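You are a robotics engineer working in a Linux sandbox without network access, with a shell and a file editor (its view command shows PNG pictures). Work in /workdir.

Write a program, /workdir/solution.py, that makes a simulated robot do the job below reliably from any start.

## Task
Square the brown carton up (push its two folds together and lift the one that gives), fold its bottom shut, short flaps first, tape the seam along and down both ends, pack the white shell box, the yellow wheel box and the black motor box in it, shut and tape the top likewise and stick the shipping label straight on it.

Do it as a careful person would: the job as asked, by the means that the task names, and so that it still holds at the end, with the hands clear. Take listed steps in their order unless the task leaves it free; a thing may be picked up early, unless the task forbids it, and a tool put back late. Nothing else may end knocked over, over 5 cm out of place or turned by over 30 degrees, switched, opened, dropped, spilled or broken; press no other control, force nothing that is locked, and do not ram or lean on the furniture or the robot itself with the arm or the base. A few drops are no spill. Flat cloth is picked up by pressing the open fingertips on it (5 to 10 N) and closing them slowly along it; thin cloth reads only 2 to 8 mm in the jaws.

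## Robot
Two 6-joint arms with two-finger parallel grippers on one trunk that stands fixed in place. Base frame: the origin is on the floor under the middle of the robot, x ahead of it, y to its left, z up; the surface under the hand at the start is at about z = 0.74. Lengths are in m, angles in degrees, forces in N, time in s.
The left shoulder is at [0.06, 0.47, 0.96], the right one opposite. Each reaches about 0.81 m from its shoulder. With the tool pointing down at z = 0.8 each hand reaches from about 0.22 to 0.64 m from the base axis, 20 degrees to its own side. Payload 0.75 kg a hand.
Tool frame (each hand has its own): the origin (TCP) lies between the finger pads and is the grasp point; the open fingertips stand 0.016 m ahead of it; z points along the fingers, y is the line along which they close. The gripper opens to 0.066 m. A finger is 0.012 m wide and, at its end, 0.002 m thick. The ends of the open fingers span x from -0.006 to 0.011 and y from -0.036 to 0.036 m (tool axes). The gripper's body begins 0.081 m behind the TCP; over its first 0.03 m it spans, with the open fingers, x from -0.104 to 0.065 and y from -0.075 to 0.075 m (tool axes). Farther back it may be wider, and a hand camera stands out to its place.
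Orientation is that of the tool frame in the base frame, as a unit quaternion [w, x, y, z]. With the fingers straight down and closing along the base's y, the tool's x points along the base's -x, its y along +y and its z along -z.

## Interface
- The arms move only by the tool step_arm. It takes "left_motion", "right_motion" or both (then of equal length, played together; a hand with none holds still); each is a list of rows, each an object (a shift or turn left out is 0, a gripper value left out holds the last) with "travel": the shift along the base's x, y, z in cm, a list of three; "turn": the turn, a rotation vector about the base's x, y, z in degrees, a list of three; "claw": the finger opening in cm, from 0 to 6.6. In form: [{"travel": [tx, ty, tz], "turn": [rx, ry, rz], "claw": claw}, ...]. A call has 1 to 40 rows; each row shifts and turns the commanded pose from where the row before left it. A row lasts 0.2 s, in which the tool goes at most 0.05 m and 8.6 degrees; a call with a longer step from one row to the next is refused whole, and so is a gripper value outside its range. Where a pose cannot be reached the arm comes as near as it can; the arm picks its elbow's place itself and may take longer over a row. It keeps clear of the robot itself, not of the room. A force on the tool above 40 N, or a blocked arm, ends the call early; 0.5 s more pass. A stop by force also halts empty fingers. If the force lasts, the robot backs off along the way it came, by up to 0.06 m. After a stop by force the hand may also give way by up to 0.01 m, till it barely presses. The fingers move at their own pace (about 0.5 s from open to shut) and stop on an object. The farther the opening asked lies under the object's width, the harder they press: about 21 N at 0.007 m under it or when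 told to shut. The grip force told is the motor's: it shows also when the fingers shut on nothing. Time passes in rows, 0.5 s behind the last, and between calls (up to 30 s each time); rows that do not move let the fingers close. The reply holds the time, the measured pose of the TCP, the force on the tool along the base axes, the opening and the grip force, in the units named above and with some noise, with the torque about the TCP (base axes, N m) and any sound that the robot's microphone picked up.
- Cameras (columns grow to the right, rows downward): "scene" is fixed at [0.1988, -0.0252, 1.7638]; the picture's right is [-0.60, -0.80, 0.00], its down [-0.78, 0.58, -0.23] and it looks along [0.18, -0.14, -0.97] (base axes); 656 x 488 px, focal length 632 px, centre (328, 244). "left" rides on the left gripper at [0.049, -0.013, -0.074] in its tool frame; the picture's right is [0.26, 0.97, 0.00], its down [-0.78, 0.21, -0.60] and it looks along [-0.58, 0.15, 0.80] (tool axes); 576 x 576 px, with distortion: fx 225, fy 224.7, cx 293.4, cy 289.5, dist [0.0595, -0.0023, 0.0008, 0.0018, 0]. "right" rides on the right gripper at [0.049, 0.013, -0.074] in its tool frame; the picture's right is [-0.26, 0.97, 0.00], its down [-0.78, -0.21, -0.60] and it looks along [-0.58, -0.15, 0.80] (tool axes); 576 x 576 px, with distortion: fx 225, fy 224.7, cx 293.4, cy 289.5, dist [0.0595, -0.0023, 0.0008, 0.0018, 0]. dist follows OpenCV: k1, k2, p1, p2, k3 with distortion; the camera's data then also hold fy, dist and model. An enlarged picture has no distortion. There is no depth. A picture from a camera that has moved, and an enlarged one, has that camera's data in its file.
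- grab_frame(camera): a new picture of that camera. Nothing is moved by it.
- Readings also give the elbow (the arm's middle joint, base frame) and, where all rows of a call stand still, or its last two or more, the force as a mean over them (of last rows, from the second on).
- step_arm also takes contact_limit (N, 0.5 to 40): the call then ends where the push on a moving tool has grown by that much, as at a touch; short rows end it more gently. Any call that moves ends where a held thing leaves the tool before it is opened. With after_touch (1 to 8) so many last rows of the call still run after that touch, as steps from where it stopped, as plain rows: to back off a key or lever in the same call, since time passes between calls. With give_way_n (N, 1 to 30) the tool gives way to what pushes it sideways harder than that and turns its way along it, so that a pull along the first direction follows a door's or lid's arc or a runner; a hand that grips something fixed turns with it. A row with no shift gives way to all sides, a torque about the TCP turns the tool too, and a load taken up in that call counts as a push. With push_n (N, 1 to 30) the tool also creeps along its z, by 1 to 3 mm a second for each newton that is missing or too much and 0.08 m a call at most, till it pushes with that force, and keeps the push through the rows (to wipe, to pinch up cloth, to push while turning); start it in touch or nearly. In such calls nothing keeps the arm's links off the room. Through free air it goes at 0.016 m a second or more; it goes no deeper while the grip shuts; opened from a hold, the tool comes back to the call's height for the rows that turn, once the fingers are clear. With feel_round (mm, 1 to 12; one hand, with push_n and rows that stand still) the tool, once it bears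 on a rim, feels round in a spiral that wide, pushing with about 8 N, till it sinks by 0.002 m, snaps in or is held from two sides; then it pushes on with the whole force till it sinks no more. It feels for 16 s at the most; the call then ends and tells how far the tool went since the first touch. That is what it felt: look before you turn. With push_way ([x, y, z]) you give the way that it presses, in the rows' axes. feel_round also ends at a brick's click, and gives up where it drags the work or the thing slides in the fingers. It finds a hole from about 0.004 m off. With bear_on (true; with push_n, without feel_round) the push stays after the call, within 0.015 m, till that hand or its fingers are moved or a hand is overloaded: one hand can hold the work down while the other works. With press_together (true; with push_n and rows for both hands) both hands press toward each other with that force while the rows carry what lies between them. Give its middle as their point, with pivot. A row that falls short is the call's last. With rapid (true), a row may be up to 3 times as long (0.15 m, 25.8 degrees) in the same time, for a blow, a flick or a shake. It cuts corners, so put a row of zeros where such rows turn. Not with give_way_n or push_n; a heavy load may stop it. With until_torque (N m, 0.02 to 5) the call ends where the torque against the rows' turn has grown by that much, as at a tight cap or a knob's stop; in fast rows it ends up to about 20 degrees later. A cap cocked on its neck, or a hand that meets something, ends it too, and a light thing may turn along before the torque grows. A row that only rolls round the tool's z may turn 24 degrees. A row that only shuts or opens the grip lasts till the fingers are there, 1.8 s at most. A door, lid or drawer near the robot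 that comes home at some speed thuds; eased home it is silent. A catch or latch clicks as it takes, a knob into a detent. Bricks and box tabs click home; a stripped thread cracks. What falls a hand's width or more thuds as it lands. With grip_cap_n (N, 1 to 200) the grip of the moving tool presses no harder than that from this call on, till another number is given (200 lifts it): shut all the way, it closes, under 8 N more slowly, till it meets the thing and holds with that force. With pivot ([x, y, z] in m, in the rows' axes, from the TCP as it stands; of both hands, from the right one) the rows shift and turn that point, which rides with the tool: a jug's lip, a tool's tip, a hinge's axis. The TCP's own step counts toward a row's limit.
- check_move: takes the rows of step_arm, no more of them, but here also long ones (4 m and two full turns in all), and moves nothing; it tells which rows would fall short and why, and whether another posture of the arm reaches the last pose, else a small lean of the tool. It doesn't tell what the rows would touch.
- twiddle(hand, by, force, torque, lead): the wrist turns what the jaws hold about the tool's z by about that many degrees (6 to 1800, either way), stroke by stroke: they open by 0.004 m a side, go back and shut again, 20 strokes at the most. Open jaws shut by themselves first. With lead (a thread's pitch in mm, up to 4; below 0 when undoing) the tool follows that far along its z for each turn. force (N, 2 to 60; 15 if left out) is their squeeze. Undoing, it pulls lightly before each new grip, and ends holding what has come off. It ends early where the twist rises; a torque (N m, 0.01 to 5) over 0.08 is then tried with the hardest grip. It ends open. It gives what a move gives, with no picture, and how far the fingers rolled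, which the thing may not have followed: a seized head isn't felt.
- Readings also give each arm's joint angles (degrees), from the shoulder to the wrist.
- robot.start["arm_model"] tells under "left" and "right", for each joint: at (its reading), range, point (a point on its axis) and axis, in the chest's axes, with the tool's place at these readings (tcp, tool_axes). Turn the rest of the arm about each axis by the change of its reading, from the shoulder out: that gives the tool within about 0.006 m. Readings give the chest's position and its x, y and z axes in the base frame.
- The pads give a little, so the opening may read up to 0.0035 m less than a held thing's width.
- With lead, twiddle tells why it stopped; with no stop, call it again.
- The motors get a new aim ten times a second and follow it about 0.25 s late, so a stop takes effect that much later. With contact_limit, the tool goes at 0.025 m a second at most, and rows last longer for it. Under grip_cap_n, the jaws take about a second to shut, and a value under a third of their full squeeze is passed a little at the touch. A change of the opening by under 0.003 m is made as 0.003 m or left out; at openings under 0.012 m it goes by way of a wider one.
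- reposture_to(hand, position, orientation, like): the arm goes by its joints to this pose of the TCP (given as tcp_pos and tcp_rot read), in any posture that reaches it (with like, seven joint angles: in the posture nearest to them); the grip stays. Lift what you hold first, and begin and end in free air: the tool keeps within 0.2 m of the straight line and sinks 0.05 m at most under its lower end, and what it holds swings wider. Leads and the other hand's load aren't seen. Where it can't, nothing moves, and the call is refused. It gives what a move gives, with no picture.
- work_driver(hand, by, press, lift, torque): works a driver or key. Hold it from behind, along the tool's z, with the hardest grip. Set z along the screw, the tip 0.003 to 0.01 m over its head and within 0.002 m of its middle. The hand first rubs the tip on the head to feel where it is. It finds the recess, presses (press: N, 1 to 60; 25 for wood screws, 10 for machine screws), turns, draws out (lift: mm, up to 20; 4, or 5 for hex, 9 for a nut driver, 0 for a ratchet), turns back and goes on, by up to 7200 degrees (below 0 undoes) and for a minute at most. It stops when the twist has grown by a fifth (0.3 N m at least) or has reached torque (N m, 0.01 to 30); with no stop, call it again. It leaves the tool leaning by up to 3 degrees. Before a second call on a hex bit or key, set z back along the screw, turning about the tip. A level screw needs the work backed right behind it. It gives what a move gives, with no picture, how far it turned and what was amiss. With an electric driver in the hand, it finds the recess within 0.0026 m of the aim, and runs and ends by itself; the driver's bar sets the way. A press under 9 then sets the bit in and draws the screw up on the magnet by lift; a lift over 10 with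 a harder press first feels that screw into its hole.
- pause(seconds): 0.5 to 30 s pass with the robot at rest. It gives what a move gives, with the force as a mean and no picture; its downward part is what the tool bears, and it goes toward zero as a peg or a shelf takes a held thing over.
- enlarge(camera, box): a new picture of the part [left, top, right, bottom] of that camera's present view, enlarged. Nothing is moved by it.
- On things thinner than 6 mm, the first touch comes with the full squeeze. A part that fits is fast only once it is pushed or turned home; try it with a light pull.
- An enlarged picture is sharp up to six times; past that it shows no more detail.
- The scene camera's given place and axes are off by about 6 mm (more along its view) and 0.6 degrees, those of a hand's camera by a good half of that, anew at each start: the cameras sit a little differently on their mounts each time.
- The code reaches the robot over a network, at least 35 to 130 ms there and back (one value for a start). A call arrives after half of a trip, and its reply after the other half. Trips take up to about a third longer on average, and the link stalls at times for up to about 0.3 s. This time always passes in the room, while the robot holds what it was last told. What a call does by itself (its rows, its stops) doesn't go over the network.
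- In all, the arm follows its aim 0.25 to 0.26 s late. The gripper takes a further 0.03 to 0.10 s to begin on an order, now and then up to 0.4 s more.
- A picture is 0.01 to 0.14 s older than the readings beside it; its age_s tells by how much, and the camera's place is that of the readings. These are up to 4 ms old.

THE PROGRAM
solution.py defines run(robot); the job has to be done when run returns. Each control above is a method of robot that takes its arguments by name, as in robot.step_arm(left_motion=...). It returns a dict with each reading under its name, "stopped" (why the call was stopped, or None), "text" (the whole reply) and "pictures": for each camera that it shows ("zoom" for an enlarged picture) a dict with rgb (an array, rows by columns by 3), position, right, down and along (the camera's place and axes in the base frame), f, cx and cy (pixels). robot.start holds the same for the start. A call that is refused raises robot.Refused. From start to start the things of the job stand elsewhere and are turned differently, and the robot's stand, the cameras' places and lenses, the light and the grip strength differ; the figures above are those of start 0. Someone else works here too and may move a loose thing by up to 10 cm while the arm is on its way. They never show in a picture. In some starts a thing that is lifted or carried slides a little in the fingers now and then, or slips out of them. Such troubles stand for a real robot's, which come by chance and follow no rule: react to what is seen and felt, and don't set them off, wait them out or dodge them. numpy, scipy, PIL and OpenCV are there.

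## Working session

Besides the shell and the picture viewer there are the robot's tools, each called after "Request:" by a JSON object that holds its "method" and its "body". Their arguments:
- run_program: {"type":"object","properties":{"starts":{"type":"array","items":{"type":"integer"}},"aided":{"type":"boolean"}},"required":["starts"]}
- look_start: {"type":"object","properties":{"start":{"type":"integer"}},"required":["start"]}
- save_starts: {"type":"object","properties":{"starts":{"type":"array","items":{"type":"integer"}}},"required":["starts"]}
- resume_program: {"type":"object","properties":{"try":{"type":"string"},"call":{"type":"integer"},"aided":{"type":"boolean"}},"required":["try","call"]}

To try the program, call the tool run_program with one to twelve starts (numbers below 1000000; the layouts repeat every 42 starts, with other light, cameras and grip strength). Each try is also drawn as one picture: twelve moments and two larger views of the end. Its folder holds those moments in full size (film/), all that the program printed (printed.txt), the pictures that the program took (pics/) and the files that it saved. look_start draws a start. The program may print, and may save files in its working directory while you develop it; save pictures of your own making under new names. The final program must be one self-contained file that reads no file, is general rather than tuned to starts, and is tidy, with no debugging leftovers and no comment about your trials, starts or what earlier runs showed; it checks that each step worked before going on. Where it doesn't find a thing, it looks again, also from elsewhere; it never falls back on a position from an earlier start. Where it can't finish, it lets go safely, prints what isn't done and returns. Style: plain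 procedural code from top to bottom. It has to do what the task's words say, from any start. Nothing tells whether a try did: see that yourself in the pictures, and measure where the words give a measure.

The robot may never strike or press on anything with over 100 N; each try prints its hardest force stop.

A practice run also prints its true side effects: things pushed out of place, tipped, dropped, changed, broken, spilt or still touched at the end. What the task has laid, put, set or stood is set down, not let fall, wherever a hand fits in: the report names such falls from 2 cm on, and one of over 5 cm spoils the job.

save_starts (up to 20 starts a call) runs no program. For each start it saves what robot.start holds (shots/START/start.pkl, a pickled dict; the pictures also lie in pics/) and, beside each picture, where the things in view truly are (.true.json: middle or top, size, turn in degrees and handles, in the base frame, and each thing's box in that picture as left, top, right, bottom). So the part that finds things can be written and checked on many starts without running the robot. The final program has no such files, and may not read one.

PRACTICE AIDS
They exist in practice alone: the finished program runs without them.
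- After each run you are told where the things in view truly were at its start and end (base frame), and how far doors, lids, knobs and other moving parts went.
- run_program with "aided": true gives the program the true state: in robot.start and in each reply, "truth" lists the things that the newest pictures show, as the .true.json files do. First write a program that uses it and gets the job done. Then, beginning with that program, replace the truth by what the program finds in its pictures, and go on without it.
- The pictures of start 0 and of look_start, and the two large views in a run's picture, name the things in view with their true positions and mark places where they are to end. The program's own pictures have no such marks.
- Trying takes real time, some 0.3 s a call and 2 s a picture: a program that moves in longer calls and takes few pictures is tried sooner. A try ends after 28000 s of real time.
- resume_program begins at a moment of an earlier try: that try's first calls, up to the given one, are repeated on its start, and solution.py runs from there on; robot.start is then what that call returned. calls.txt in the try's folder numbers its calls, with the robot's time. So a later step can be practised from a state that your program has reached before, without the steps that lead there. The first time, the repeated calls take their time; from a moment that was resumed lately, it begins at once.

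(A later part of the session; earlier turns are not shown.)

```bash
cd /workdir; cat dev/job.py
```

```text
def get_bearings():
    pics = calibrate()
    rest(*HANDS)
    for hand in HANDS:
        reposture(hand, *REST[hand])
    pics += [sight(camera) for camera in ("scene", *HANDS)]
    S.update(things={}, home=None, borrowed=False)
    for name in HEIGHTS:
        search(name, pics)
    flat = carton_from([0.39, -0.2, TABLE + BOARD, -85, 2, *OPEN], True, OPEN)
    for turn in (0, 40, -40):
        if find_carton([flat], pics, (0.2, 0.24)):
            return
        pics += look_over(flat["middle"], turn)
    raise Trouble("the carton can't be found")


def move_box(name, goals, height, **options):
    """Takes a box to one of these goals, and again from wherever it is if it isn't seen there."""
    def arrived():
        return np.linalg.norm(S["things"][name]["centre"] - goals[0]["centre"]) < 0.025

    for _ in range(3):
        plan = take_box(name, goals, **options)
        if plan and put_box(*plan, height):
            S["things"][name] = solid(plan[2]["centre"], rot(UP, bearing(plan[2]["axes"][:, 0])), BOX_SIZES[name])
            if find(name, [sight(plan[0])]) and arrived():
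                return
        search(name)
        if arrived():
            return
    raise Trouble(f"the {name} box can't be moved")


def parking(name):
    size = BOX_SIZES[name]
    centre = [*PARKING[name], PLATFORM["centre"][2] + (PLATFORM["size"][2] + size[2]) / 2]
    return [solid(centre, rot(UP, yaw), size) for yaw in (90, -90)]


def clear_table():
    waiting = list(BOX_SIZES)
    while waiting:
        name = need(next((name for name in waiting if plan_move(name, parking(name))), None), "no box can be reached")
        move_box(name, parking(name), 0.96)
        waiting.remove(name)


def sheared(carton, shear):
    """The lying carton with its lowest wall where it is, and the next one at this angle."""
    middle = carton["middle"] + 0.075 * (cos(shear) - cos(carton["shear"])) * carton["axes"][:, 0]
    return {**carton, "middle": level(middle, TABLE + BOARD + 0.075 * sin(shear)), "shear": shear}


def place_flat():
    goal, yaw = place_for_squaring()
    enough = min(0.7, suits_squaring(goal, yaw) - 0.25)
    for _ in range(4):
        middle, along = S["carton"]["middle"], S["carton"]["axes"][:, 0]
        if np.linalg.norm(middle - goal) < 0.03 and suits_squaring(middle, bearing(along)) > enough:
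            return
        rest("left")
        drag_flat(middle, along, goal, yaw)
        see_carton(expected(middle=level(goal, middle[2]), axes=rot(UP, yaw - bearing(along)) @ S["carton"]["axes"]))


def square():
    carton = see_carton()
    for lowest in (2.7, 3.3, 2.1, 2.7, 3.3):
        if carton["shear"] < 10:
            place_flat()
        carton = S["carton"]
        square_up(carton["middle"], carton["axes"][:, 0], max(lowest, carton["shear"] - 1.5))
        carton = see_carton(*[sheared(carton, shear) for shear in (90, 70, 45, 2)])
        if carton["shear"] > 80:
            return
    raise Trouble("the carton doesn't stay square")


def stand(tall, side):
    upright = expected(middle=level(SPOT, TABLE + tall - 0.1265), axes=rot(UP, SEAM), lying=False, shear=86)
    for _ in range(3):
        carton = S["carton"]
        along, _, front = carton["axes"].T
        edge = carton["middle"] + 0.075 * cos(carton["shear"]) * along + (0.075 * sin(carton["shear"]) + 0.0018) * UP + 0.0505 * front
        edge += 0.076 * (cos(carton["flaps"][2]) * front - sin(carton["flaps"][2]) * UP)
        rest("left")
        states = [upright] if stand_up(edge, -front, tall, side) else [upright, carton]
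        if not see_carton(*states)["lying"]:
            return
    raise Trouble("the carton can't be stood up")


def with_flaps(*angles):
    return [expected(flaps=np.array(flaps, float)) for flaps in angles]


def shut():
    """Folds the short flaps in and the long ones over them; tells whether the left hand now holds them all down."""
    loose = min(S["carton"]["flaps"][:2]) < 70
    if loose:
        crease_short_flaps(*standing())
        see_carton(expected(flaps=CREASED, shear=90))
        if not catch_short_flaps(*standing()):
            return False
    for hand, states in (("right", ([88, 95, 56, 22], [85, 85, 25, 25])), ("left", ([90, 90, 24, 90],))):
        if loose:
            draw_out(hand, *standing())
            if not spot_carton(*with_flaps(*states), hands=[hand]):
                return False
        fold_long_flap(hand, *standing())
    untrim("right")
    shift("right", 0.07 * UP - 0.04 * across(standing()[1]))
    return spot_carton(*with_flaps(SHUT, [90, 90, 90, 45]), hands=["right"]) and min(S["carton"]["flaps"]) > 75


def gun_place():
    return S["things"]["gun"]["centre"], S["things"]["gun"]["axes"][:, 0]


def gun_at(place, distance=0.035, degrees=21):
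    return np.linalg.norm(gun_place()[0] - place[0]) < distance and gun_place()[1] @ place[1] > cos(degrees)


def fetch_gun():
    """Takes the gun where two looks agree that it lies; tells whether the right hand holds it."""
    for _ in range(5):
        place = gun_place()
        p, R = gun_hold(*place)
        travel({"right": (p + 0.12 * UP, R, 0.05)}, 1.05)
        if not find("gun", [sight("right")]):
            break
        if gun_at(place, 0.025, 10):
            if not S["borrowed"] and not (S["home"] and gun_at(S["home"])):
                S["home"] = gun_place()
            S["borrowed"] = True
            if take_gun(*gun_place()):
                return True
    search("gun")
    return False


def put_gun_back():
    """Lays the gun where it lay; where it has slipped on the way, it is taken up again."""
    for again in range(4):
        if again:
            fetch_gun()
        return_gun(*S["home"])
        if find("gun", [sight("right")]) and gun_at(S["home"]):
            S["borrowed"] = False
            return
    raise Trouble("the gun can't be put back")


def tape():
    """Tapes the shut flaps and puts the gun back; tells whether the strip lies as it should."""
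    if not fetch_gun():
        return False
    rim, seam = standing()
    whole = lay_tape(rim, seam)
    S["things"]["tape"] = solid(rim + 0.003 * UP, S["carton"]["axes"], (0.23, 0.04, 0.006))
    put_gun_back()
    return whole and spot_carton(*with_flaps(SHUT)) and tape_seen()


def seal():
    for _ in range(4):
        if shut() and tape():
            return
        let_go()
        see_carton(*with_flaps(SHUT, CAUGHT, CREASED))
    raise Trouble("the carton doesn't stay shut")


def let_go():
    """Lifts both hands off the work."""
    untrim(*HANDS)
    follow({hand: [(within_reach(hand, p + 0.08 * UP, R), R)] for hand, (p, R) in S["aim"].items()}, speed=0.08)


def turn_over():
    goal = np.array([0.382, -0.118, TABLE + 0.0785])
    del S["things"]["tape"]
    lay_over(*standing(), goal)
    see_carton(expected(middle=goal, axes=rot(UP, SEAM) @ rot([1, 0, 0], 90), flaps=OPEN, far=SHUT, lying=True))
    stand(0.177, 1)


def pack():
    spread_flaps(*standing())
    see_carton(expected(flaps=np.array([0, 0, -45, -45])))
    for name in ("black", "yellow", "white"):
        rim, seam = standing()
        move_box(name, berths(name, rim, seam), 1.0, hands=["right"], obstacles=boards(rim, seam, -max(S["carton"]["flaps"][2:])))
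        see_carton()
    raise_flaps(*standing())
    see_carton(expected(flaps=OPEN))


def fetch_label(middle):
    for _ in range(4):
        if not find("feeder", look(S["things"]["feeder"]["centre"], 0.22, 30, 1.0, left=180)):
            search("feeder")
            continue
        label = S["things"]["feeder"]
        R = pitched(25, label["axes"][:, 0])
        travel({"left": (label["centre"] - 0.07 * label["axes"][:, 0] + 0.012 * UP - R @ TIP, R, 0.03),
                "right": viewpoint("right", middle, -90, 0.24, 35)})
        if find("feeder", [sight("left")]) and np.linalg.norm(S["things"]["feeder"]["centre"] - label["centre"]) < 0.012:
            return take_label(label)
    raise Trouble("the label can't be taken")


def label_seen(middle):
    return any(find("label", look(middle, 0.22, 30, 0.95, left=side, right=-side)) for side in (110, 60))


def stick_label():
    for _ in range(3):
        rim, seam = standing()
        middle = rim + 0.042 * across(seam) + 0.0035 * UP
        fetch_label(middle)
        lay_label(middle, seam, 0)
        S["things"]["label"] = solid(middle, S["carton"]["axes"], LABEL)
        if label_seen(middle):
            rest("left")
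            press_label(level(S["things"]["label"]["centre"], middle[2]), seam)
            return need(label_seen(middle), "the label has come off")
        see_carton()
    raise Trouble("the label doesn't stay on the carton")


def withdraw():
    """Puts down what is held and takes both hands clear."""
    let_go()
    if S.get("borrowed") and holds_gun():
        return_gun(*S["home"])
    claws(left=0.066, right=0.066)
    rest(*HANDS)


def run(robot):
    steps = [("finding the things", get_bearings), ("making room", clear_table), ("squaring the carton", square),
             ("standing it bottom up", lambda: stand(0.253, -1)), ("shutting and taping the bottom", seal),
             ("turning it over", turn_over), ("packing the boxes", pack), ("shutting and taping the top", seal),
             ("sticking the label on", stick_label)]
    begin(robot)
    try:
        while steps:
            steps[0][1]()
            steps.pop(0)
    except (Trouble, robot.Refused) as why:
        print(f"Stopped, as {why}. Not done: {', '.join(name for name, _ in steps)}.")
    withdraw()
```

```bash
cd /workdir; cat dev/core.py
```

```text
import itertools
import math
import re
import numpy as np
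import cv2
from scipy import fft
from scipy.spatial.transform import Rotation

HANDS = ("left", "right")
UP = np.array([0.0, 0.0, 1.0])
S = {}  # the robot, its last readings and the poses that it was last told


class Trouble(Exception):
    """A step of the job can't be done."""


def need(result, why):
    if not result:
        raise Trouble(why)
    return result


def unit(v):
    v = np.asarray(v, float)
    return v / np.linalg.norm(v)


def rot(axis, degrees):
    return Rotation.from_rotvec(unit(axis) * math.radians(degrees)).as_matrix()


def rotvec(R):
    return np.degrees(Rotation.from_matrix(R).as_rotvec())


def from_rotvec(v):
    return Rotation.from_rotvec(np.radians(v)).as_matrix()


def tool_axes(z, y):
    """Tool orientation with the fingers along z, closing along y as nearly as may be."""
    z = unit(z)
    y = unit(np.asarray(y, float) - z * np.dot(y, z))
    return np.column_stack([np.cross(y, z), y, z])


def heading(degrees):
    return np.array([math.cos(math.radians(degrees)), math.sin(math.radians(degrees)), 0.0])


def bearing(v):
    return math.degrees(math.atan2(v[1], v[0]))


def slant(toward, tilt, roll=0.0):
    """Tool orientation that points down, tilted toward a bearing; unrolled, the fingers close level."""
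    return rot(UP, toward) @ rot([0, 1, 0], 180 - tilt) @ rot(UP, roll)


DOWN = tool_axes([0, 0, -1], [0, 1, 0])


def note(reply):
    if "left_tcp_pos" in reply:
        S["last"] = reply
    S["heard"].update(re.findall(r"\w+", "".join(re.findall(r"heard:.*", reply.get("text", "")))))
    return reply


def read_pose(hand):
    w, x, y, z = S["last"][hand + "_tcp_rot"]
    return np.array(S["last"][hand + "_tcp_pos"]), Rotation.from_quat([x, y, z, w]).as_matrix()


def pose(hand):
    """The true pose of a tool: the reading, corrected for the errors of the joints' zeros."""
    (p, R), (q, Q) = arm_pose(hand, joints(hand)), arm_pose(hand, joints(hand) + S["errors"][hand][6:])
    position, axes = read_pose(hand)
    return q + Q @ R.T @ (position - p), Q @ R.T @ axes


def force(hand):
    return np.array(S["last"][hand + "_ft_force"])


def opening(hand):
    return S["last"][hand + "_opening"]


def joints(hand):
    return np.delete(S["last"][hand + "_joint angles"], 2)


def begin(robot):
    S.clear()
    S["robot"], S["heard"] = robot, set()
    note(robot.start)
    S["errors"] = {"left": np.zeros(12), "right": np.zeros(12), "scene": np.zeros(6)}
    S["aim"] = {h: pose(h) for h in HANDS}
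    S["told"] = {h: read_pose(h) for h in HANDS}
    S["rub"] = {h: np.zeros(6) for h in HANDS}
    S["trim"] = {h: np.zeros(3) for h in HANDS}
    S["bent"] = {h: None for h in HANDS}
    S["gripping"] = {h: False for h in HANDS}


def between(start, end, share):
    return start[0] + (end[0] - start[0]) * share, from_rotvec(rotvec(end[1] @ start[1].T) * share) @ start[1]


def flipped(hand):
    """Whether the wrist is bent upward."""
    return joints(hand)[4] < 0


def command_for(hand, p, R, flip=None):
    """The pose to ask for, so that the arm gets to the wanted one in spite of its friction and sag."""
    p = within_reach(hand, p + S["trim"][hand], R, 0.598)
    q = solve_arm(hand, p, R, flipped(hand) if flip is None else flip)
    if q is None:
        return p, R
    if S["bent"][hand] is not None:
        step = (q - S["bent"][hand] + 180) % 360 - 180
        S["rub"][hand] = np.clip(S["rub"][hand] + step / 0.1, -1, 1)
    S["bent"][hand] = q
    upper, fore = math.cos(math.radians(90 - UPPER_BEND - q[1])), math.cos(math.radians(90 - q[1] - q[2]))
    ahead = R[:, 2] @ heading(q[0] if hand == "right" else -q[0])
    sag = np.array([0, 1.2 * upper + 0.85 * fore + 0.2 * ahead, 0.35 * fore, 0, 0.1 * ahead, 0])
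    return arm_pose(hand, q - S["errors"][hand][6:] + FRICTION * S["rub"][hand] - sag)


def follow(ways, speed=0.16, spin=36.0, claw=None, **options):
    """Leads the hands through lists of poses (with an opening, if it is to change); tells why it ended early."""
    hands = list(ways)
    told = {h: [S["told"][h]] for h in hands}
    widths = {h: {0: claw[h]} if h in (claw or {}) else {} for h in hands}
    at, arrivals = {h: S["aim"][h] for h in hands}, [0]
    for places in zip(*ways.values()):
        ends = {h: (np.asarray(place[0], float), place[1]) for h, place in zip(hands, places)}
        for h, place in zip(hands, places):
            widths[h].update({arrivals[-1]: place[2]} if len(place) > 2 else {})
        n = max(steps(at[h], ends[h], 0.2 * speed, 0.2 * spin) for h in hands)
        for i in range(1, n + 1):
            goal = {h: command_for(h, *between(at[h], ends[h], i / n)) for h in hands}
            parts = max(steps(told[h][-1], goal[h], 0.049, 8.5) for h in hands)
            for h in hands:
                told[h] += [between(told[h][-1], goal[h], j / parts) for j in range(1, parts + 1)]
        at = ends
        arrivals.append(len(told[hands[0]]) - 1)
    rows = {h: [{"travel": [float(v) for v in (q - p) * 100], "turn": [float(v) for v in rotvec(Q @ R.T)]}
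                for (p, R), (q, Q) in zip(told[h], told[h][1:])] for h in hands}
    for h in hands:
        for k, width in widths[h].items():
            rows[h][k]["claw"] = float(width) * 100
            S["gripping"][h] = False
    for first in range(0, arrivals[-1], 40):
        reply = note(S["robot"].step_arm(**{h + "_motion": rows[h][first:first + 40] for h in hands}, **options))
        if reply["stopped"] or "out of reach" in reply["text"]:
            recover(hands)
            brushed = re.search(r"row (\d+) .(\w+) hand.*left the tool", reply["text"])
            if brushed and not S["gripping"][brushed[2]]:  # a flap that passes between open fingers counts as held and lost
                left = max(1, sum(arrival >= first + int(brushed[1]) for arrival in arrivals[1:]))
                return follow({h: ways[h][-left:] for h in hands}, speed, spin, **options)
            untrim(*hands)
            return reply["stopped"] or "out of reach"
    for h in hands:
        S["aim"][h], S["told"][h] = at[h], told[h][-1]
    return None


def steps(start, end, length, angle):
    return max(1, math.ceil(np.linalg.norm(end[0] - start[0]) / length - 1e-6),
               math.ceil(np.linalg.norm(rotvec(end[1] @ start[1].T)) / angle - 1e-6))


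def go(hand, p=None, R=None, claw=None, **options):
    p = S["aim"][hand][0] if p is None else p
    R = S["aim"][hand][1] if R is None else R
    return follow({hand: [(p, R)]}, claw=None if claw is None else {hand: claw}, **options)


def shift(hand, by, **options):
    return go(hand, S["aim"][hand][0] + np.asarray(by, float), **options)


def grip(hand, width, **options):
    S["gripping"][hand] = width == 0
    note(S["robot"].step_arm(**{hand + "_motion": [{"claw": width * 100}, {}, {}, {}]}, **options))
    return opening(hand)


def raw_view(camera, box=None):
    """A new picture, or an enlarged part of one, with the camera's place as it is told."""
    if box is None:
        pic = note(S["robot"].grab_frame(camera=camera))["pictures"][camera]
    else:
        pic = note(S["robot"].enlarge(camera=camera, box=[int(v) for v in box]))["pictures"]["zoom"]
    pic = {key: np.array(value) if isinstance(value, list) else value for key, value in pic.items()}
    return {"camera": camera, "pic": pic, "joints": None if camera == "scene" else joints(camera)}


def corrected(view):
    position, turn = camera_error(view, S["errors"])
    return {**view["pic"], "position": position, **{k: turn @ view["pic"][k] for k in ("right", "down", "along")}}


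def picture(camera, box=None):
    return corrected(raw_view(camera, box))


def project(pic, points):
    d = np.asarray(points, float) - pic["position"]
    depth = np.maximum(d @ pic["along"], 1e-3)
    x, y = d @ pic["right"] / depth, d @ pic["down"] / depth
    if "dist" in pic:
        k1, k2, p1, p2, k3 = pic["dist"]
        r2 = np.minimum(x * x + y * y, 8.0)
        s = 1 + r2 * (k1 + r2 * (k2 + r2 * k3))
        x, y = (x * s + 2 * p1 * x * y + p2 * (r2 + 2 * x * x), y * s + p1 * (r2 + 2 * y * y) + 2 * p2 * x * y)
    return np.stack([pic["cx"] + pic["f"] * x, pic["cy"] + pic.get("fy", pic["f"]) * y], -1)


def rays(pic, pixels):
    pixels = np.asarray(pixels, float)
    u = (pixels[..., 0] - pic["cx"]) / pic["f"]
    v = (pixels[..., 1] - pic["cy"]) / pic.get("fy", pic["f"])
    x, y = u, v
    if "dist" in pic:
        k1, k2, p1, p2, k3 = pic["dist"]
        for _ in range(12):
            r2 = x * x + y * y
            s = 1 + r2 * (k1 + r2 * (k2 + r2 * k3))
            x, y = ((u - 2 * p1 * x * y - p2 * (r2 + 2 * x * x)) / s, (v - p1 * (r2 + 2 * y * y) - 2 * p2 * x * y) / s)
    return x[..., None] * pic["right"] + y[..., None] * pic["down"] + pic["along"]


def on_level(pic, pixels, z):
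    d = rays(pic, pixels)
    return pic["position"] + d * ((z - pic["position"][2]) / d[..., 2])[..., None]


def miss(hand):
    """How far the hand stands from where it is wanted."""
    return pose(hand)[0] - S["aim"][hand][0]


def settle(*hands, tolerance=0.0015, tries=2):
    """In free air: trims the commands till the hands really stand where they are wanted."""
    for _ in range(tries):
        off = [h for h in hands if np.linalg.norm(miss(h)) > tolerance]
        for h in off:
            S["trim"][h] = np.clip(S["trim"][h] - 0.9 * miss(h), -0.025, 0.025)
        if not off or follow({h: [S["aim"][h]] for h in off}):
            return


def reach(hand, p, R=None, **options):
    stopped = go(hand, p, R, **options)
    if not stopped:
        settle(hand)
    return stopped


def claws(**widths):
    rows = {h + "_motion": [{"claw": w * 100}, {}, {}] for h, w in widths.items()}
    note(S["robot"].step_arm(**rows))


def swing_way(hand, start, end, parts=8):
    """A straight way between two poses on which the wrist turns the way round that its joints allow."""
    q0, q1 = [solve_arm(hand, within_reach(hand, p, R, 0.6), R) for p, R in (start, end)]
    way = [(start[0] + (end[0] - start[0]) * s, arm_pose(hand, q0 + (q1 - q0) * s)[1]) for s in np.arange(1, parts) / parts]
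    return [(within_reach(hand, p, R), R) for p, R in way] + [end]


def swing(goals, **options):
    """Takes the hands through free air to these poses."""
    claw = {h: goal[2] for h, goal in goals.items() if len(goal) > 2}
    stopped = follow({h: swing_way(h, S["aim"][h], goal[:2]) for h, goal in goals.items()}, claw=claw, **options)
    if not stopped:
        settle(*goals)
    return stopped


def lead(ways, gain=0.8, **options):
    """Like follow, against a load: after each pose the commands are trimmed by what the hands fell short."""
    for places in zip(*ways.values()):
        stopped = follow({h: [place] for h, place in zip(ways, places)}, **options)
        if stopped:
            return stopped
        for h in ways:
            S["trim"][h] = np.clip(S["trim"][h] - gain * miss(h), -0.035, 0.035)
    return None


def untrim(*hands):
    for h in hands:
        S["trim"][h] = np.zeros(3)


def send(hand, told, flip):
    """Has an arm go by its joints to a commanded pose."""
    x, y, z, w = Rotation.from_matrix(told[1]).as_quat()
    like = solve_arm(hand, *told, flip)
    note(S["robot"].reposture_to(hand=hand, position=[float(v) for v in told[0]], orientation=[float(v) for v in (w, x, y, z)],
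                                 like=[float(v) for v in np.insert(joints(hand) if like is None else like, 2, 0.0)]))
    S["told"][hand] = told


def recover(moving):
    """A stop sets both hands' commands to where the hands happen to be; this makes them known again.

    A hand that was moving stays where it is, and one that held the work takes up its push again.
    """
    for hand in sorted(HANDS, key=lambda hand: hand in moving):
        if hand in moving:
            S["aim"][hand] = p, R = pose(hand)
            S["told"][hand] = command_for(hand, p - S["trim"][hand], R)
        try:
            send(hand, S["told"][hand], flipped(hand))
        except S["robot"].Refused:
            S["told"][hand] = read_pose(hand)


def reposture(hand, p, R):
    untrim(hand)
    send(hand, command_for(hand, p, R, False), False)
    S["aim"][hand] = p, R


def pause(seconds):
    note(S["robot"].pause(seconds=seconds))
```

```bash
cd /workdir; cat dev/kin.py dev/plan.py dev/close.py
```

```text
SHOULDER = {"left": np.array([0.06, 0.47, 0.96]), "right": np.array([0.06, -0.47, 0.96])}
UPPER_ARM, UPPER_BEND, FOREARM, HAND_LENGTH = 0.3059, 11.15, 0.3, 0.1997
FRICTION = np.array([0.18, 0.8, 0.45, 0.21, 0.28, 0.2])  # degrees by which each joint trails its command
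YIELD = np.array([0.25, 0.22, 0.3, 1.3, 0.55, 5.5])  # degrees by which each joint gives per N m
RANGES = np.array([[-175, 175], [-104, 70], [2, 178], [-175, 175], [-105, 126], [-175, 175]], float)


def solve_arm(hand, p, R, flip=False):
    """The six joint angles for a tool pose, or None where the wrist is out of reach."""
    side = 1 if hand == "right" else -1
    d = np.asarray(p) - HAND_LENGTH * R[:, 2] - SHOULDER[hand]
    span = np.linalg.norm(d)
    if not 0.05 < span < UPPER_ARM + FOREARM - 1e-4:
        return None
    pan = math.degrees(math.atan2(d[1], d[0]))
    rise = math.degrees(math.asin(d[2] / span))
    upper = rise + math.degrees(math.acos((UPPER_ARM ** 2 + span ** 2 - FOREARM ** 2) / (2 * UPPER_ARM * span)))
    fore = rise - math.degrees(math.acos((FOREARM ** 2 + span ** 2 - UPPER_ARM ** 2) / (2 * FOREARM * span)))
    lean = 90 - UPPER_BEND - upper
    M = (rot(UP, pan) @ rot([0, 1, 0], -fore)).T @ R
    bend = math.degrees(math.acos(np.clip(M[0, 2], -1, 1)))
    roll = math.degrees(math.atan2(M[1, 2], -M[2, 2]))
    if flip:
        bend, roll = -bend, roll - math.copysign(180, roll)
    N = (rot([1, 0, 0], roll) @ rot([0, 1, 0], bend)).T @ M
    twist = math.degrees(math.atan2(N[2, 1], N[1, 1]))
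    return np.array([side * pan, lean, 90 - fore - lean, side * roll, bend, side * twist])


def within_reach(hand, p, R, span=0.585):
    """The place, drawn in toward the shoulder where it would stretch the arm too far."""
    wrist = p - HAND_LENGTH * R[:, 2] - SHOULDER[hand]
    return p - unit(wrist) * max(0.0, np.linalg.norm(wrist) - span)


def arm_pose(hand, q):
    side = 1 if hand == "right" else -1
    pan = side * q[0]
    upper, fore = math.radians(90 - UPPER_BEND - q[1]), math.radians(90 - q[1] - q[2])
    out = UPPER_ARM * math.cos(upper) + FOREARM * math.cos(fore)
    up = UPPER_ARM * math.sin(upper) + FOREARM * math.sin(fore)
    R = (rot(UP, pan) @ rot([0, 1, 0], -math.degrees(fore)) @ rot([1, 0, 0], side * q[3]) @ rot([0, 1, 0], q[4])
         @ rot([1, 0, 0], side * q[5]) @ rot([0, 1, 0], 90))
    return SHOULDER[hand] + out * heading(pan) + up * UP + HAND_LENGTH * R[:, 2], R


def exerting(hand, p, R, *loads):
    """The pose to aim at, so that the soft arm stands at this one while it exerts forces at points (tool axes)."""
    q = solve_arm(hand, p, R, flipped(hand))
    if q is None:
        return p, R
    torques = np.zeros(6)
    for joint, step in enumerate(np.eye(6) * 0.01):
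        moved, turned = arm_pose(hand, q + step)
        torques[joint] = sum(push @ (moved - p + (turned - R) @ point) for push, point in loads) / math.radians(0.01)
    return arm_pose(hand, q + YIELD * torques)


PLATFORM = {"centre": np.array([-0.02, 0.0, 0.803]), "axes": np.eye(3), "size": np.array([0.4, 1.2, 0.06])}
TABLE = 0.74
REST = {"left": (np.array([0.3, 0.42, 1.1]), slant(0, 10)), "right": (np.array([0.3, -0.42, 1.1]), slant(0, 10))}


def sin(degrees):
    return math.sin(math.radians(degrees))


def cos(degrees):
    return math.cos(math.radians(degrees))


def across(v):
    return np.cross(UP, v)


def level(point, z):
    return np.array([point[0], point[1], z])


def solid(centre, axes, size):
    return {"centre": np.asarray(centre, float), "axes": axes, "size": np.asarray(size, float)}


def block(xs, ys, zs):
    return np.array([[x, y, z] for z in zs for y in ys for x in xs])


def hand_bodies(width):
    """The gripper's parts, each as eight corners in the tool's axes."""
    bodies = [block((-0.018, 0.018), (-0.077, 0.077), (-0.097, -0.072)),
              block((0.046, 0.072), (-0.026, 0.026), (-0.088, -0.064)),
              block((-0.105, -0.03), (-0.023, 0.023), (-0.15, -0.102)),
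              block((-0.035, 0.03), (-0.04, 0.04), (-0.24, -0.097))]
    for side in (1, -1):
        tip, knuckle, root = [block((-half, half), (side * width / 2, side * (width / 2 + thick)), [z]) for half, thick, z
                              in ((0.007, 0.002, 0.016), (0.027, 0.024, -0.044), (0.027, 0.024, -0.072))]
        bodies += [np.vstack([tip, knuckle]), np.vstack([knuckle, root])]
    return bodies


def filled(corners, n=5):
    """Points all through a body of eight corners."""
    ends = np.stack([np.linspace(1, 0, n), np.linspace(0, 1, n)], 1)
    return np.einsum("ia,jb,kc,abcx->ijkx", ends, ends, ends, corners.reshape(2, 2, 2, 3)).reshape(-1, 3)


def distance_to(thing, points):
    outside = np.abs((points - thing["centre"]) @ thing["axes"]) - thing["size"] / 2
    return np.linalg.norm(np.maximum(outside, 0), axis=-1) + np.minimum(outside.max(-1), 0)


def room(place, things, table=True):
    """The least gap between a hand, at a pose and opening, and these things."""
    p, R, width = place
    points = p + np.vstack([filled(body) for body in hand_bodies(width)]) @ R.T
    return min(points[:, 2].min() - TABLE if table else 1, *(distance_to(thing, points).min() for thing in [PLATFORM, *things]))


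def ease(hand, p, R):
    """How well an arm can take a pose: 1 with room to spare, under 0 not at all."""
    q = solve_arm(hand, p, R)
    if q is None:
        return -1.0
    span = np.linalg.norm(p - HAND_LENGTH * R[:, 2] - SHOULDER[hand])
    return min(1.0, (0.595 - span) / 0.04, (min((q - RANGES[:, 0]).min(), (RANGES[:, 1] - q).min()) - 5) / 15,
               (q[4] - 12) / 15)


def others(*names):
    return [thing for name, thing in S["things"].items() if name not in names]


def travel(goals, height=1.0):
    """Takes the hands up, over whatever stands on the table, and down to these poses."""
    def above(hand, p, R, *_):
        return within_reach(hand, level(p, max(p[2], height)), R), R

    rises = {hand: above(hand, *S["aim"][hand]) for hand in goals}
    untrim(*goals)
    claw = {hand: goal[2] for hand, goal in goals.items() if len(goal) > 2}
    ways = {hand: [rises[hand]] + swing_way(hand, rises[hand], above(hand, *goal)) + [goal[:2]] for hand, goal in goals.items()}
    stopped = follow(ways, claw=claw, speed=0.22, spin=42)
    if not stopped:
        settle(*goals)
    return stopped


def rest(*hands):
    away = {hand: REST[hand] for hand in hands if np.linalg.norm(S["aim"][hand][0] - REST[hand][0]) > 0.01}
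    if away:
        travel(away)


LENGTH, WIDTH = 0.1118, 0.0768  # from the carton's middle to its end walls and to its side walls


def fingertip(tip, R, side, width):
    """The tool pose that puts the tip of the finger on the given side at a point."""
    outward = R[:, 1] * np.sign(R[:, 1] @ side)
    return np.asarray(tip) - 0.016 * R[:, 2] - (width / 2 + 0.001) * outward, R, width


def leaning(out, tilt, camera):
    """Fingers one behind the other along out, the hand leaning outward, its camera on the given side."""
    z = -out * math.sin(math.radians(tilt)) - UP * math.cos(math.radians(tilt))
    R = tool_axes(z, out)
    return R if R[:, 0] @ camera > 0 else tool_axes(z, -out)


def flap_way(hinge, out, R, width, angles, radius=0.058, lead=0.006):
    """Poses in which the outer finger's pad folds a flap in by these angles."""
    way = []
    for angle in angles:
        s, c = math.sin(math.radians(angle)), math.cos(math.radians(angle))
        depth = lead * np.clip(angle / 25, 0, 1) - 0.002
        way.append(fingertip(hinge + radius * (UP * c - out * s) - depth * (UP * s + out * c), R, out, width))
    return way


def lifted(place, by):
    return (place[0] + by, *place[1:])


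def crease_short_flaps(rim, seam):
    """Folds both short flaps in at once, so that their pushes cancel; they spring back halfway."""
    out = {"left": -seam, "right": seam}
    R = {hand: leaning(out[hand], tilt, -across(out[hand])) for hand, tilt in (("left", 36), ("right", 20))}

    def way(hand, *angles):
        return flap_way(rim + LENGTH * out[hand] + 0.01 * across(out[hand]) - 0.004 * UP, out[hand], R[hand], 0.04, angles)

    travel({hand: lifted(way(hand, -14)[0], 0.035 * UP) for hand in HANDS}, rim[2] + 0.13)
    follow({hand: way(hand, -14, 0, 15, 30, 45, 60, 75, 90, 100) for hand in HANDS}, speed=0.08)
    settle(*HANDS)
    untrim(*HANDS)
    follow({hand: [lifted(place, 0.004 * UP) for place in way(hand, 80, 60, 45)]
            + [lifted(way(hand, 45)[0], 0.05 * UP + 0.02 * out[hand])] for hand in HANDS})


def straddling(hand, rim, seam, angle, gap, aside, roll, width=0.066):
    """One fingertip on this hand's short flap, at that flap's angle; the other outside a long flap."""
    inward = seam if hand == "left" else -seam
    radius = np.interp(angle, [65, 90], [0.036, 0.024])
    reach, height = radius * sin(angle) - gap * cos(angle), radius * cos(angle) + gap * sin(angle)
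    tip = rim + (reach - LENGTH) * inward + aside * across(inward) + height * UP
    return fingertip(tip, slant(bearing(inward), 50, roll), -UP, width)


def catch_short_flaps(rim, seam):
    """Holds the short flaps down and rolls the hands, so that their other fingers bring the long flaps in over them.

    Tells whether that went through; where a flap jams, the hands back out.
    """
    def ways(*stages):
        return {hand: [straddling(hand, rim, seam, *stage) for stage in stages] for hand in HANDS}

    swing({hand: lifted(way[0], 0.03 * UP) for hand, way in ways((50, 0.06, 0.037, 15)).items()})
    follow(ways((50, 0.03, 0.037, 15), (50, 0.008, 0.028, 15), (65, 0, 0.027, 17)), speed=0.1)
    down = (80, 0.002, 0.027, 19), (90, 0.002, 0.027, 23), (90, 0.002, 0.025, 30), (90, 0.002, 0.024, 38)
    rolls = (0.001, 48), (0, 58), (-0.002, 68), (-0.004, 77), (-0.006, 84), (-0.008, 85, 0.058), (-0.009, 85, 0.053)
    if not (lead(ways(*down), gain=0.8 * UP, speed=0.08)
            or lead(ways(*[(90, gap, 0.024, *roll) for gap, *roll in rolls]), gain=0.4, speed=0.05, spin=25)):
        return True
    follow(ways((90, 0.005, 0.025, 30), (65, 0.005, 0.028, 17), (50, 0.03, 0.037, 15), (50, 0.06, 0.037, 15)), speed=0.08)
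    return False


def draw_out(hand, rim, seam):
    inward = seam if hand == "left" else -seam
    place = straddling(hand, rim, seam, 90, 0.007, 0.022, 68)
    untrim(hand)
    if hand == "right":
        S["trim"]["left"] = S["trim"]["left"] * [0.2, 0.2, 1] - 0.004 * UP
        follow({"right": [place], "left": [S["aim"]["left"]]})
    away = fingertip(rim - 0.128 * inward + 0.022 * across(inward) + 0.1 * UP, slant(bearing(inward), 25, 68), -UP, 0.066)
    follow({hand: [place, lifted(place, 0.03 * UP - 0.055 * inward), away]}, speed=0.1)


def fold_long_flap(hand, rim, seam):
    """Folds the long flap on this hand's side down, and goes on pressing it."""
    out = across(seam) if hand == "left" else -across(seam)
    R, shifted, width, sink = {"left": (slant(bearing(seam) - 50, 42), -0.03, 0.066, 0.04),
                               "right": (slant(bearing(seam) + 130, 38), 0.0, 0.004, 0.015)}[hand]

    def at(angle, gap=0.0):
        tip = (rim + shifted * seam + WIDTH * out + 0.002 * UP + 0.056 * (UP * cos(angle) - out * sin(angle))
               + (gap + 0.002) * (out * cos(angle) + UP * sin(angle)))
        return fingertip(tip, R, out, width)

    swing({hand: lifted(at(20, 0.025), 0.05 * UP)})
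    follow({hand: [at(20, 0.02), at(20, 0.005)]})
    stopped = lead({hand: [at(angle) for angle in (30, 45, 60, 75, 90)]}, speed=0.06, gain=0.6)
    S["trim"][hand] = -sink * UP
    return stopped or follow({hand: [at(90)]})
```

```bash
cd /workdir; cat dev/tape.py dev/flip.py dev/pack.py dev/label.py
```

```text
ROLLER = np.array([0.2354, -0.033, 0.0])  # from the handle's middle, in the gun's axes: along, left and up as it lies
GRIP_YIELD = 9.0  # degrees by which the gun is levered in the jaws per N m
GUN_WEIGHT = 4.5 * UP, np.array([0.115, 0.015, 0.0])


def gun_hold(handle, along):
    """Where the right hand grips the lying gun, turned a little where its wrist would be at its end."""
    p = level(handle + 0.048 * along, TABLE + 0.023)
    toward = max(bearing(along), bearing(p - SHOULDER["right"]) + 11.5)
    return p, slant(toward + 180, 0)


def gun_arc(p, R, angles):
    """Poses in which the handle is raised while the head stays on the table."""
    return [(p + 0.195 * (sin(angle) * UP + (1 - cos(angle)) * R[:, 0]), R) for angle in angles]


def gun_turning(p, R):
    return level(p + 0.06 * R[:, 0], 1.08)


def holds_gun():
    return S["gripping"]["right"] and opening("right") > 0.017


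def take_gun(handle, along):
    """Lifts the gun with a light grip, so that it swings down in the jaws till its butt bears on the hand."""
    p, R = gun_hold(handle, along)
    reach("right", p + 0.05 * UP, R)
    go("right", p, speed=0.08)
    way = gun_arc(p, R, (15, 30, 42, 50, 60))
    if abs(miss("right")[2]) < 0.012 and abs(grip("right", 0.0, grip_cap_n=12) - 0.0235) < 0.005:
        follow({"right": way + [lifted(way[-1], 0.04 * UP)]}, speed=0.08)
        grip("right", 0.0, grip_cap_n=200)
    else:
        grip("right", 0.05)
    if holds_gun():
        go("right", gun_turning(p, R))
        swing({"right": (gun_turning(p, R), rot(UP, 180) @ R)})
        S["gun"] = np.array([-0.012, 0, -0.03]), rot([0, 1, 0], -46) @ rot([1, 0, 0], 180)
        if holds_gun() and see_gun():
            return True
    return_gun(handle, along)
    return False


def return_gun(handle, along):
    """Lays the gun down, head first, and leaves the hand open above it."""
    p, R = gun_hold(handle, along)
    way = gun_arc(p + 0.002 * UP, R, (60, 50, 42, 30, 15, 0))
    untrim("right")
    for turn in (180, 0):
        if holds_gun():
            swing({"right": (gun_turning(p, R), rot(UP, turn) @ R)})
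    if holds_gun():
        follow({"right": [lifted(way[0], 0.04 * UP), way[0], way[1]]}, speed=0.1)
    if holds_gun():
        grip("right", 0.0, grip_cap_n=12)
        follow({"right": way[2:]}, speed=0.06)
    grip("right", 0.045, grip_cap_n=200)
    travel({"right": (p + 0.12 * UP, R)}, 0.88)


def roller_place(rim, seam):
    """Where the gun's roller is: along the seam, beside it and above it."""
    p, R = pose("right")
    handle, axes = S["gun"]
    return (p + R @ (handle + axes @ ROLLER) - rim) @ np.column_stack([seam, across(seam), UP])


def rolling(rim, seam, x, height, pitch, onward=0, upward=0, aside=0):
    """The pose to aim at, so that the roller stands at a place and pushes along the seam and upward.

    Where that would stretch the arm too far, the gun is slewed a little toward the shoulder.
    """
    handle, axes = S["gun"]
    side, roller = across(seam), handle + axes @ ROLLER
    head, place = -sin(pitch) * seam - cos(pitch) * UP, rim + x * seam + aside * side + height * UP
    R, push = np.column_stack([head, np.cross(head, side), -side]) @ axes.T, onward * seam + upward * UP
    span = np.linalg.norm(place - R @ (roller + HAND_LENGTH * UP) - SHOULDER["right"])
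    R = rot(UP, -np.clip(220 * (span - 0.565), 0, 10) * (pitch > 0)) @ R
    roller = R.T @ rot(side, -GRIP_YIELD * np.cross(R @ roller, push) @ side) @ R @ roller
    return exerting("right", place - R @ roller, R, (GUN_WEIGHT[0], handle + axes @ GUN_WEIGHT[1]), (push, roller))


def holding_down(rim, seam, push, lift=0.0):
    """The left hand with its shut fingers on the carton, beside the gun's track."""
    tip = rim - 0.025 * seam + 0.057 * across(seam) + (0.002 + lift) * UP
    return (*pushing("left", tip, slant(bearing(seam) - 60, 56), -push * UP), 0.004)


def roll(rim, seam, *stages, speed=0.06):
    """Leads the roller through these stages; tells whether tape was heard, as it is at a strip's start and after every 2 cm."""
    S["heard"].discard("rip")
    follow({"right": [rolling(rim, seam, *stage) for stage in stages]}, speed=speed)
    return "rip" in S["heard"]


def pried():
    """How far the gun has levered the jaws apart."""
    return opening("right") - S["snug"]


def steer(rim, seam, height=None):
    """Checks the gun and the strip, and trims the roller onto the seam and to a height."""
    need(holds_gun(), "the gun has slipped")
    need(pried() < 0.003 and see_gun(), "the gun has turned in the jaws")
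    need("snap" not in S["heard"], "the strip has torn")
    _, y, z = roller_place(rim, seam)
    S["trim"]["right"] = S["trim"]["right"] - 0.7 * y * across(seam) - (0 if height is None else 0.8 * (z - height)) * UP


def flattest(rim, seam, x, height, pitches):
    """The first of these pitches at which the hand has reach and room."""
    places = [rolling(rim, seam, x, height, pitch) for pitch in pitches]
    return next((pitch for pitch, (p, R) in zip(pitches, places) if ease("right", p, R) > 0.25
                 and room((p, R, S["snug"]), others("gun", "roll")) > 0.012), pitches[-1])


def press_wall(rim, seam, end, height, pitch):
    """Presses on the far (1) or near (-1) wall, ever harder, and tells how deep the tape was heard to take.

    The roller slides down as it presses, which levers the gun least.
    """
    roll(rim, seam, (0.131 * end, height, pitch))
    loose, depth = pried(), 0
    for push in range(2, 11):
        if roll(rim, seam, (0.125 * end, height - 0.0015 * push, pitch, -push * end, -0.25 * push), speed=0.03):
            depth = -roller_place(rim, seam)[2]
        if depth or pried() > loose + 0.0007:
            break
    roll(rim, seam, (0.131 * end, height - 0.004, pitch))
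    return depth


def tape_far_end(rim, seam):
    """Starts the strip low on the far wall, and presses it on again under the rim."""
    swing({"right": rolling(rim, seam, 0.17, 0.0, 20, aside=-0.05)})
    see_gun()
    untrim("right")
    pitch = flattest(rim, seam, 0.14, -0.05, range(50, 33, -4))
    roll(rim, seam, (0.145, -0.045, pitch))
    steer(rim, seam, -0.045)
    for height in (-0.045, -0.04, -0.035):
        roll(rim, seam, (0.137, height, pitch))
        steer(rim, seam, height)
        if press_wall(rim, seam, 1, height, pitch):
            break
    else:
        raise Trouble("the tape doesn't take")
    steer(rim, seam)
    press_wall(rim, seam, 1, -0.01, pitch)
    untrim("right")
    roll(rim, seam, (0.128, 0.018, pitch - 4))


def make_way(rim, seam):
    """The left hand leaves the seam and holds the carton beside the gun's track."""
    untrim("left")
    follow({"left": [lifted(S["aim"]["left"], 0.025 * UP), lifted(S["aim"]["left"], 0.04 * UP + 0.06 * across(seam))]})
    follow({"left": [holding_down(rim, seam, 0, 0.03), holding_down(rim, seam, 0, 0.01), holding_down(rim, seam, 11)]}, speed=0.08)


def tape_top(rim, seam):
    """Rolls along the seam, and presses harder wherever the tape isn't heard to run."""
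    for x in (0.087, 0.075):
        untrim("right")
        roll(rim, seam, (0.112, 0.026, 30), (x + 0.012, 0.024, 16), (x + 0.008, 0.02, 2))
        steer(rim, seam, 0.019)
        roll(rim, seam, (x + 0.005, 0.014, -2, 0, -7), (x, 0.014, -5, 0, -11))
        if roller_place(rim, seam)[0] < 0.116:
            break
    S["trim"]["right"][2] = 0
    push, heard_at = 11, roller_place(rim, seam)[0]
    for step, x in enumerate(np.arange(0.069, -0.1, -0.012)):
        if step == 3:
            make_way(rim, seam)
        if step % 3 == 0:
            steer(rim, seam)
        for push in range(push, 21, 3):
            if roll(rim, seam, (x, 0.014, -8, 0, -push)):
                heard_at = roller_place(rim, seam)[0]
            if heard_at - roller_place(rim, seam)[0] < 0.024:
                break
    follow({"left": [holding_down(rim, seam, 17)]})
    steer(rim, seam)
    roll(rim, seam, (-0.11, 0.014, -10, 0, -10), (-0.12, 0.012, -14, 0, -8), speed=0.03)


def tape_near_end(rim, seam):
    """Presses the tape on under the near rim, and then low on the wall."""
    def pitch_at(height):
        return flattest(rim, seam, -0.13, height - 0.012, range(-78, -55, 2))

    roll(rim, seam, (-0.126, 0.008, -25, 0, -3), *[(-0.131, -0.004, pitch) for pitch in np.linspace(-35, pitch_at(-0.004), 4)])
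    for height in (-0.002, -0.024, -0.024, -0.02, -0.024):
        for _ in range(2):
            steer(rim, seam)
            roll(rim, seam, (-0.133, height, pitch_at(height)))
            S["trim"]["right"][2] -= 0.8 * (roller_place(rim, seam)[2] - height)
        if press_wall(rim, seam, -1, height, pitch_at(height)) > 0.022:
            break
    pitch = pitch_at(height)
    untrim("right")
    roll(rim, seam, (-0.14, height, pitch + 7), (-0.15, height, -50), (-0.165, height, -35), (-0.18, -0.025, -20))
    see_gun()


def lay_tape(rim, seam):
    """Lays a strip up the far wall, along the seam and down the near wall; tells whether it ran through in one piece.

    The tape takes at about 5 N, bridges up to 5 cm and is cut where the gun is drawn farther away.
    """
    S["heard"].clear()
    S["snug"], whole = opening("right"), True
    try:
        for part in (tape_far_end, tape_top, tape_near_end):
            part(rim, seam)
    except Trouble as why:
        print(f"Taping broken off: {why}.")
        whole = False
    x, _, height = roller_place(rim, seam)
    x += 0.015 * np.sign(x) * (abs(x) > 0.105)
    pitch = np.clip(200 * x, -20, 20)
    untrim("right")
    roll(rim, seam, (x, height, pitch), (x, 0.07, pitch), (0.55 * x, 0.1, 0, 0, 0, -0.12))
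    untrim("left")
    shift("left", 0.06 * UP)
    return whole


def clasping(axle, seam, gap=0.0, squeeze=0.0, roll=0.0, lift=0.5):
    """Both hands with the tips of their shut fingers on the carton's end walls, leaning toward the robot by roll."""
    return {hand: pushing(hand, axle + (0.115 + gap) * out, rot(seam, roll) @ leaning(out, 43, across(seam)), lift * UP - squeeze * out)
            for hand, out in zip(HANDS, (-seam, seam))}


def both(*stages):
    return {hand: [stage[hand] for stage in stages] for hand in HANDS}


def clasp(axle, seam, roll=0.0):
    travel({hand: (*place, 0.0) for hand, place in clasping(axle + 0.02 * UP, seam, 0.03, 0, roll).items()}, 1.02)
    swing(clasping(axle, seam, 0.012, 0, roll))
    follow(both(clasping(axle, seam, 0, 3, roll), clasping(axle, seam, 0, 10, roll)), speed=0.04)


def unclasp(axle, seam):
    follow(both(clasping(axle, seam), clasping(axle, seam, 0.02), clasping(axle + 0.1 * UP, seam, 0.03)))


def lay_over(middle, seam, goal):
    """Lifts the carton and tilts it away from the robot, then rolls it over its lowest edge onto its side."""
    turned = heading(SEAM)
    axle = level(middle - 0.025 * across(seam), TABLE + 0.148)

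    def stage(onward, height, lift):
        return clasping(level(goal + onward * across(turned), TABLE + height), turned, 0, 10, 0, lift)

    clasp(axle, seam, 40)
    follow(both(clasping(axle + 0.02 * UP, seam, 0, 10, 32), stage(-0.06, 0.195, 0.5)), speed=0.03, spin=15)
    follow(both(stage(-0.06, 0.178, -1), stage(-0.02, 0.174, -1.5), stage(0.018, 0.16, -1.5), stage(0.025, 0.13, -1), stage(0.022, 0.102, 0)),
           speed=0.03)
    unclasp(level(goal + 0.022 * across(turned), TABLE + 0.104), turned)


FLOOR = TABLE + 0.008  # of the upright carton
BERTHS = {"black": (0.057, 0.03, 14), "yellow": (-0.043, 0.033, 14), "white": (0.0, -0.023, -8)}  # along, aside, lean


def astride(rim, seam, finger, *stages):
    """Both hands astride the long flaps, with the tip of the outer (1) or inner (-1) finger so far out and up from the crease."""
    ways = {}
    for hand, out, R in (("left", across(seam), slant(bearing(seam), 32)), ("right", -across(seam), slant(bearing(-seam), 30, 180))):
        ways[hand] = [fingertip(rim - 0.025 * seam + (WIDTH + aside) * out + up * UP, R, finger * out, width) for aside, up, width in stages]
    return ways


def spread_flaps(rim, seam):
    """Bends both long flaps outward at once, to make room for the hand."""
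    def arc(*angles):
        return astride(rim, seam, -1, *[(0.06 * sin(angle), 0.06 * cos(angle), 0.044) for angle in angles])

    travel({hand: lifted(way[0], 0.035 * UP) for hand, way in arc(-12).items()}, rim[2] + 0.13)
    follow(arc(-12, 0, 20, 40, 60, 80, 100), speed=0.08)
    follow({hand: way + [lifted(way[-1], 0.06 * UP)] for hand, way in arc(70, 45, 30).items()})


def raise_flaps(rim, seam):
    """Brings the long flaps upright again."""
    def ways(*stages):
        return astride(rim, seam, 1, *stages)

    travel({hand: way[0] for hand, way in ways((0.076, 0.09, 0.066)).items()}, rim[2] + 0.13)
    follow(ways((0.076, 0.033, 0.066), (0.05, 0.043, 0.06), (0.028, 0.054, 0.048), (0.005, 0.06, 0.036)), speed=0.08)
    lead(ways(*[(-0.014, 0.06, 0.03)] * 3), speed=0.08)
    untrim(*HANDS)
    follow(ways((0.014, 0.062, 0.03), (0.014, 0.12, 0.03)))


def boards(rim, seam, spread):
    """The walls and top flaps of the open carton, thickened outward."""
    parts = []
    for out, half, length, angle in ((seam, LENGTH, 0.15, -3), (-seam, LENGTH, 0.15, -3),
                                     (across(seam), WIDTH, 0.22, spread), (-across(seam), WIDTH, 0.22, spread)):
        wall = np.column_stack([across(out), -out, UP])
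        flap = rot(across(out), angle) @ wall
        parts += [solid(rim + half * out + axes @ [0, -0.03, up], axes, (length, 0.0635, height))
                  for axes, up, height in ((wall, -0.05, 0.1), (flap, 0.038, 0.076))]
    return parts


def berths(name, rim, seam):
    """How a box is to land in the carton, either way round; it leans a little, which keeps the hand off the side wall."""
    along, aside, lean = BERTHS[name]
    size = BOX_SIZES[name]
    centre = level(rim + along * seam + aside * across(seam), FLOOR + (size[2] * cos(lean) + size[1] * abs(sin(lean))) / 2)
    return [solid(centre, rot(seam, lean) @ rot(UP, bearing(seam) + turn), size) for turn in (0, 180)]


PINCH = 0.011  # how much of the label's length the fingers take


def take_label(label):
    """Pinches the end of the label that stands out of the feeder, and peels it off."""
    ahead = label["axes"][:, 0]
    R = pitched(25, ahead)
    p = label["centre"] - (LABEL[0] / 2 - PINCH) * ahead - R @ TIP
    reach("left", p - 0.025 * ahead, R)
    go("left", p, speed=0.05)
    settle("left")
    grip("left", 0.0)
    follow({"left": [(p - back * ahead + up * UP, R) for back, up in ((0.003, 0.012), (0.012, 0.03), (0.025, 0.05), (0.04, 0.07))]},
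           speed=0.03)


def lay_label(middle, seam, askew):
    """Lowers the hanging label onto the carton, far end first, and lets go once the other hand holds it down."""
    def at(x, z, pitch):
        R = pitched(pitch, rot(UP, -askew) @ seam)
        return middle + x * seam + z * UP - R @ TIP, R

    travel({"left": at(-0.022, 0.07, 25)}, middle[2] + 0.09)
    lead({"left": [at(-0.022, 0.045, 25), at(-0.028, 0.03, 27), at(-0.033, 0.015, 32), at(-0.035, 0.005, 36)]}, speed=0.03)
    travel({"right": (*dabbing(middle, seam, 0.02, 0, 0.03), 0.0)}, middle[2] + 0.1)
    follow({"right": [dabbing(middle, seam, 0.02, 0, 0.003), dabbing(middle, seam, 0.02, 0)]}, speed=0.04)
    grip("left", 0.008)
    follow({"left": [at(-0.052, 0.011, 36), at(-0.08, 0.06, 30)]}, speed=0.04)


def dabbing(middle, seam, x, aside, up=0.0):
    """The right hand with its fingertips over the label, or pressing on it."""
    R = slant(bearing(-seam) - 25, 25)
    return pushing("right", middle + x * seam + aside * across(seam) + (up + 0.002) * UP, R, (0 if up else -5) * UP)


def press_label(middle, seam):
    """Presses the label down all over; a stroke would drag the light carton along."""
    spots = [(x, aside) for aside in (0, 0.019, -0.019) for x in np.linspace(0.038, -0.038, 7)]
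    travel({"right": (*dabbing(middle, seam, *spots[0], 0.03), 0.0)}, middle[2] + 0.1)
    follow({"right": [dabbing(middle, seam, *spot, up) for spot in spots for up in (0.012, 0.004, 0, 0, 0, 0.012, 0.012)]})
```

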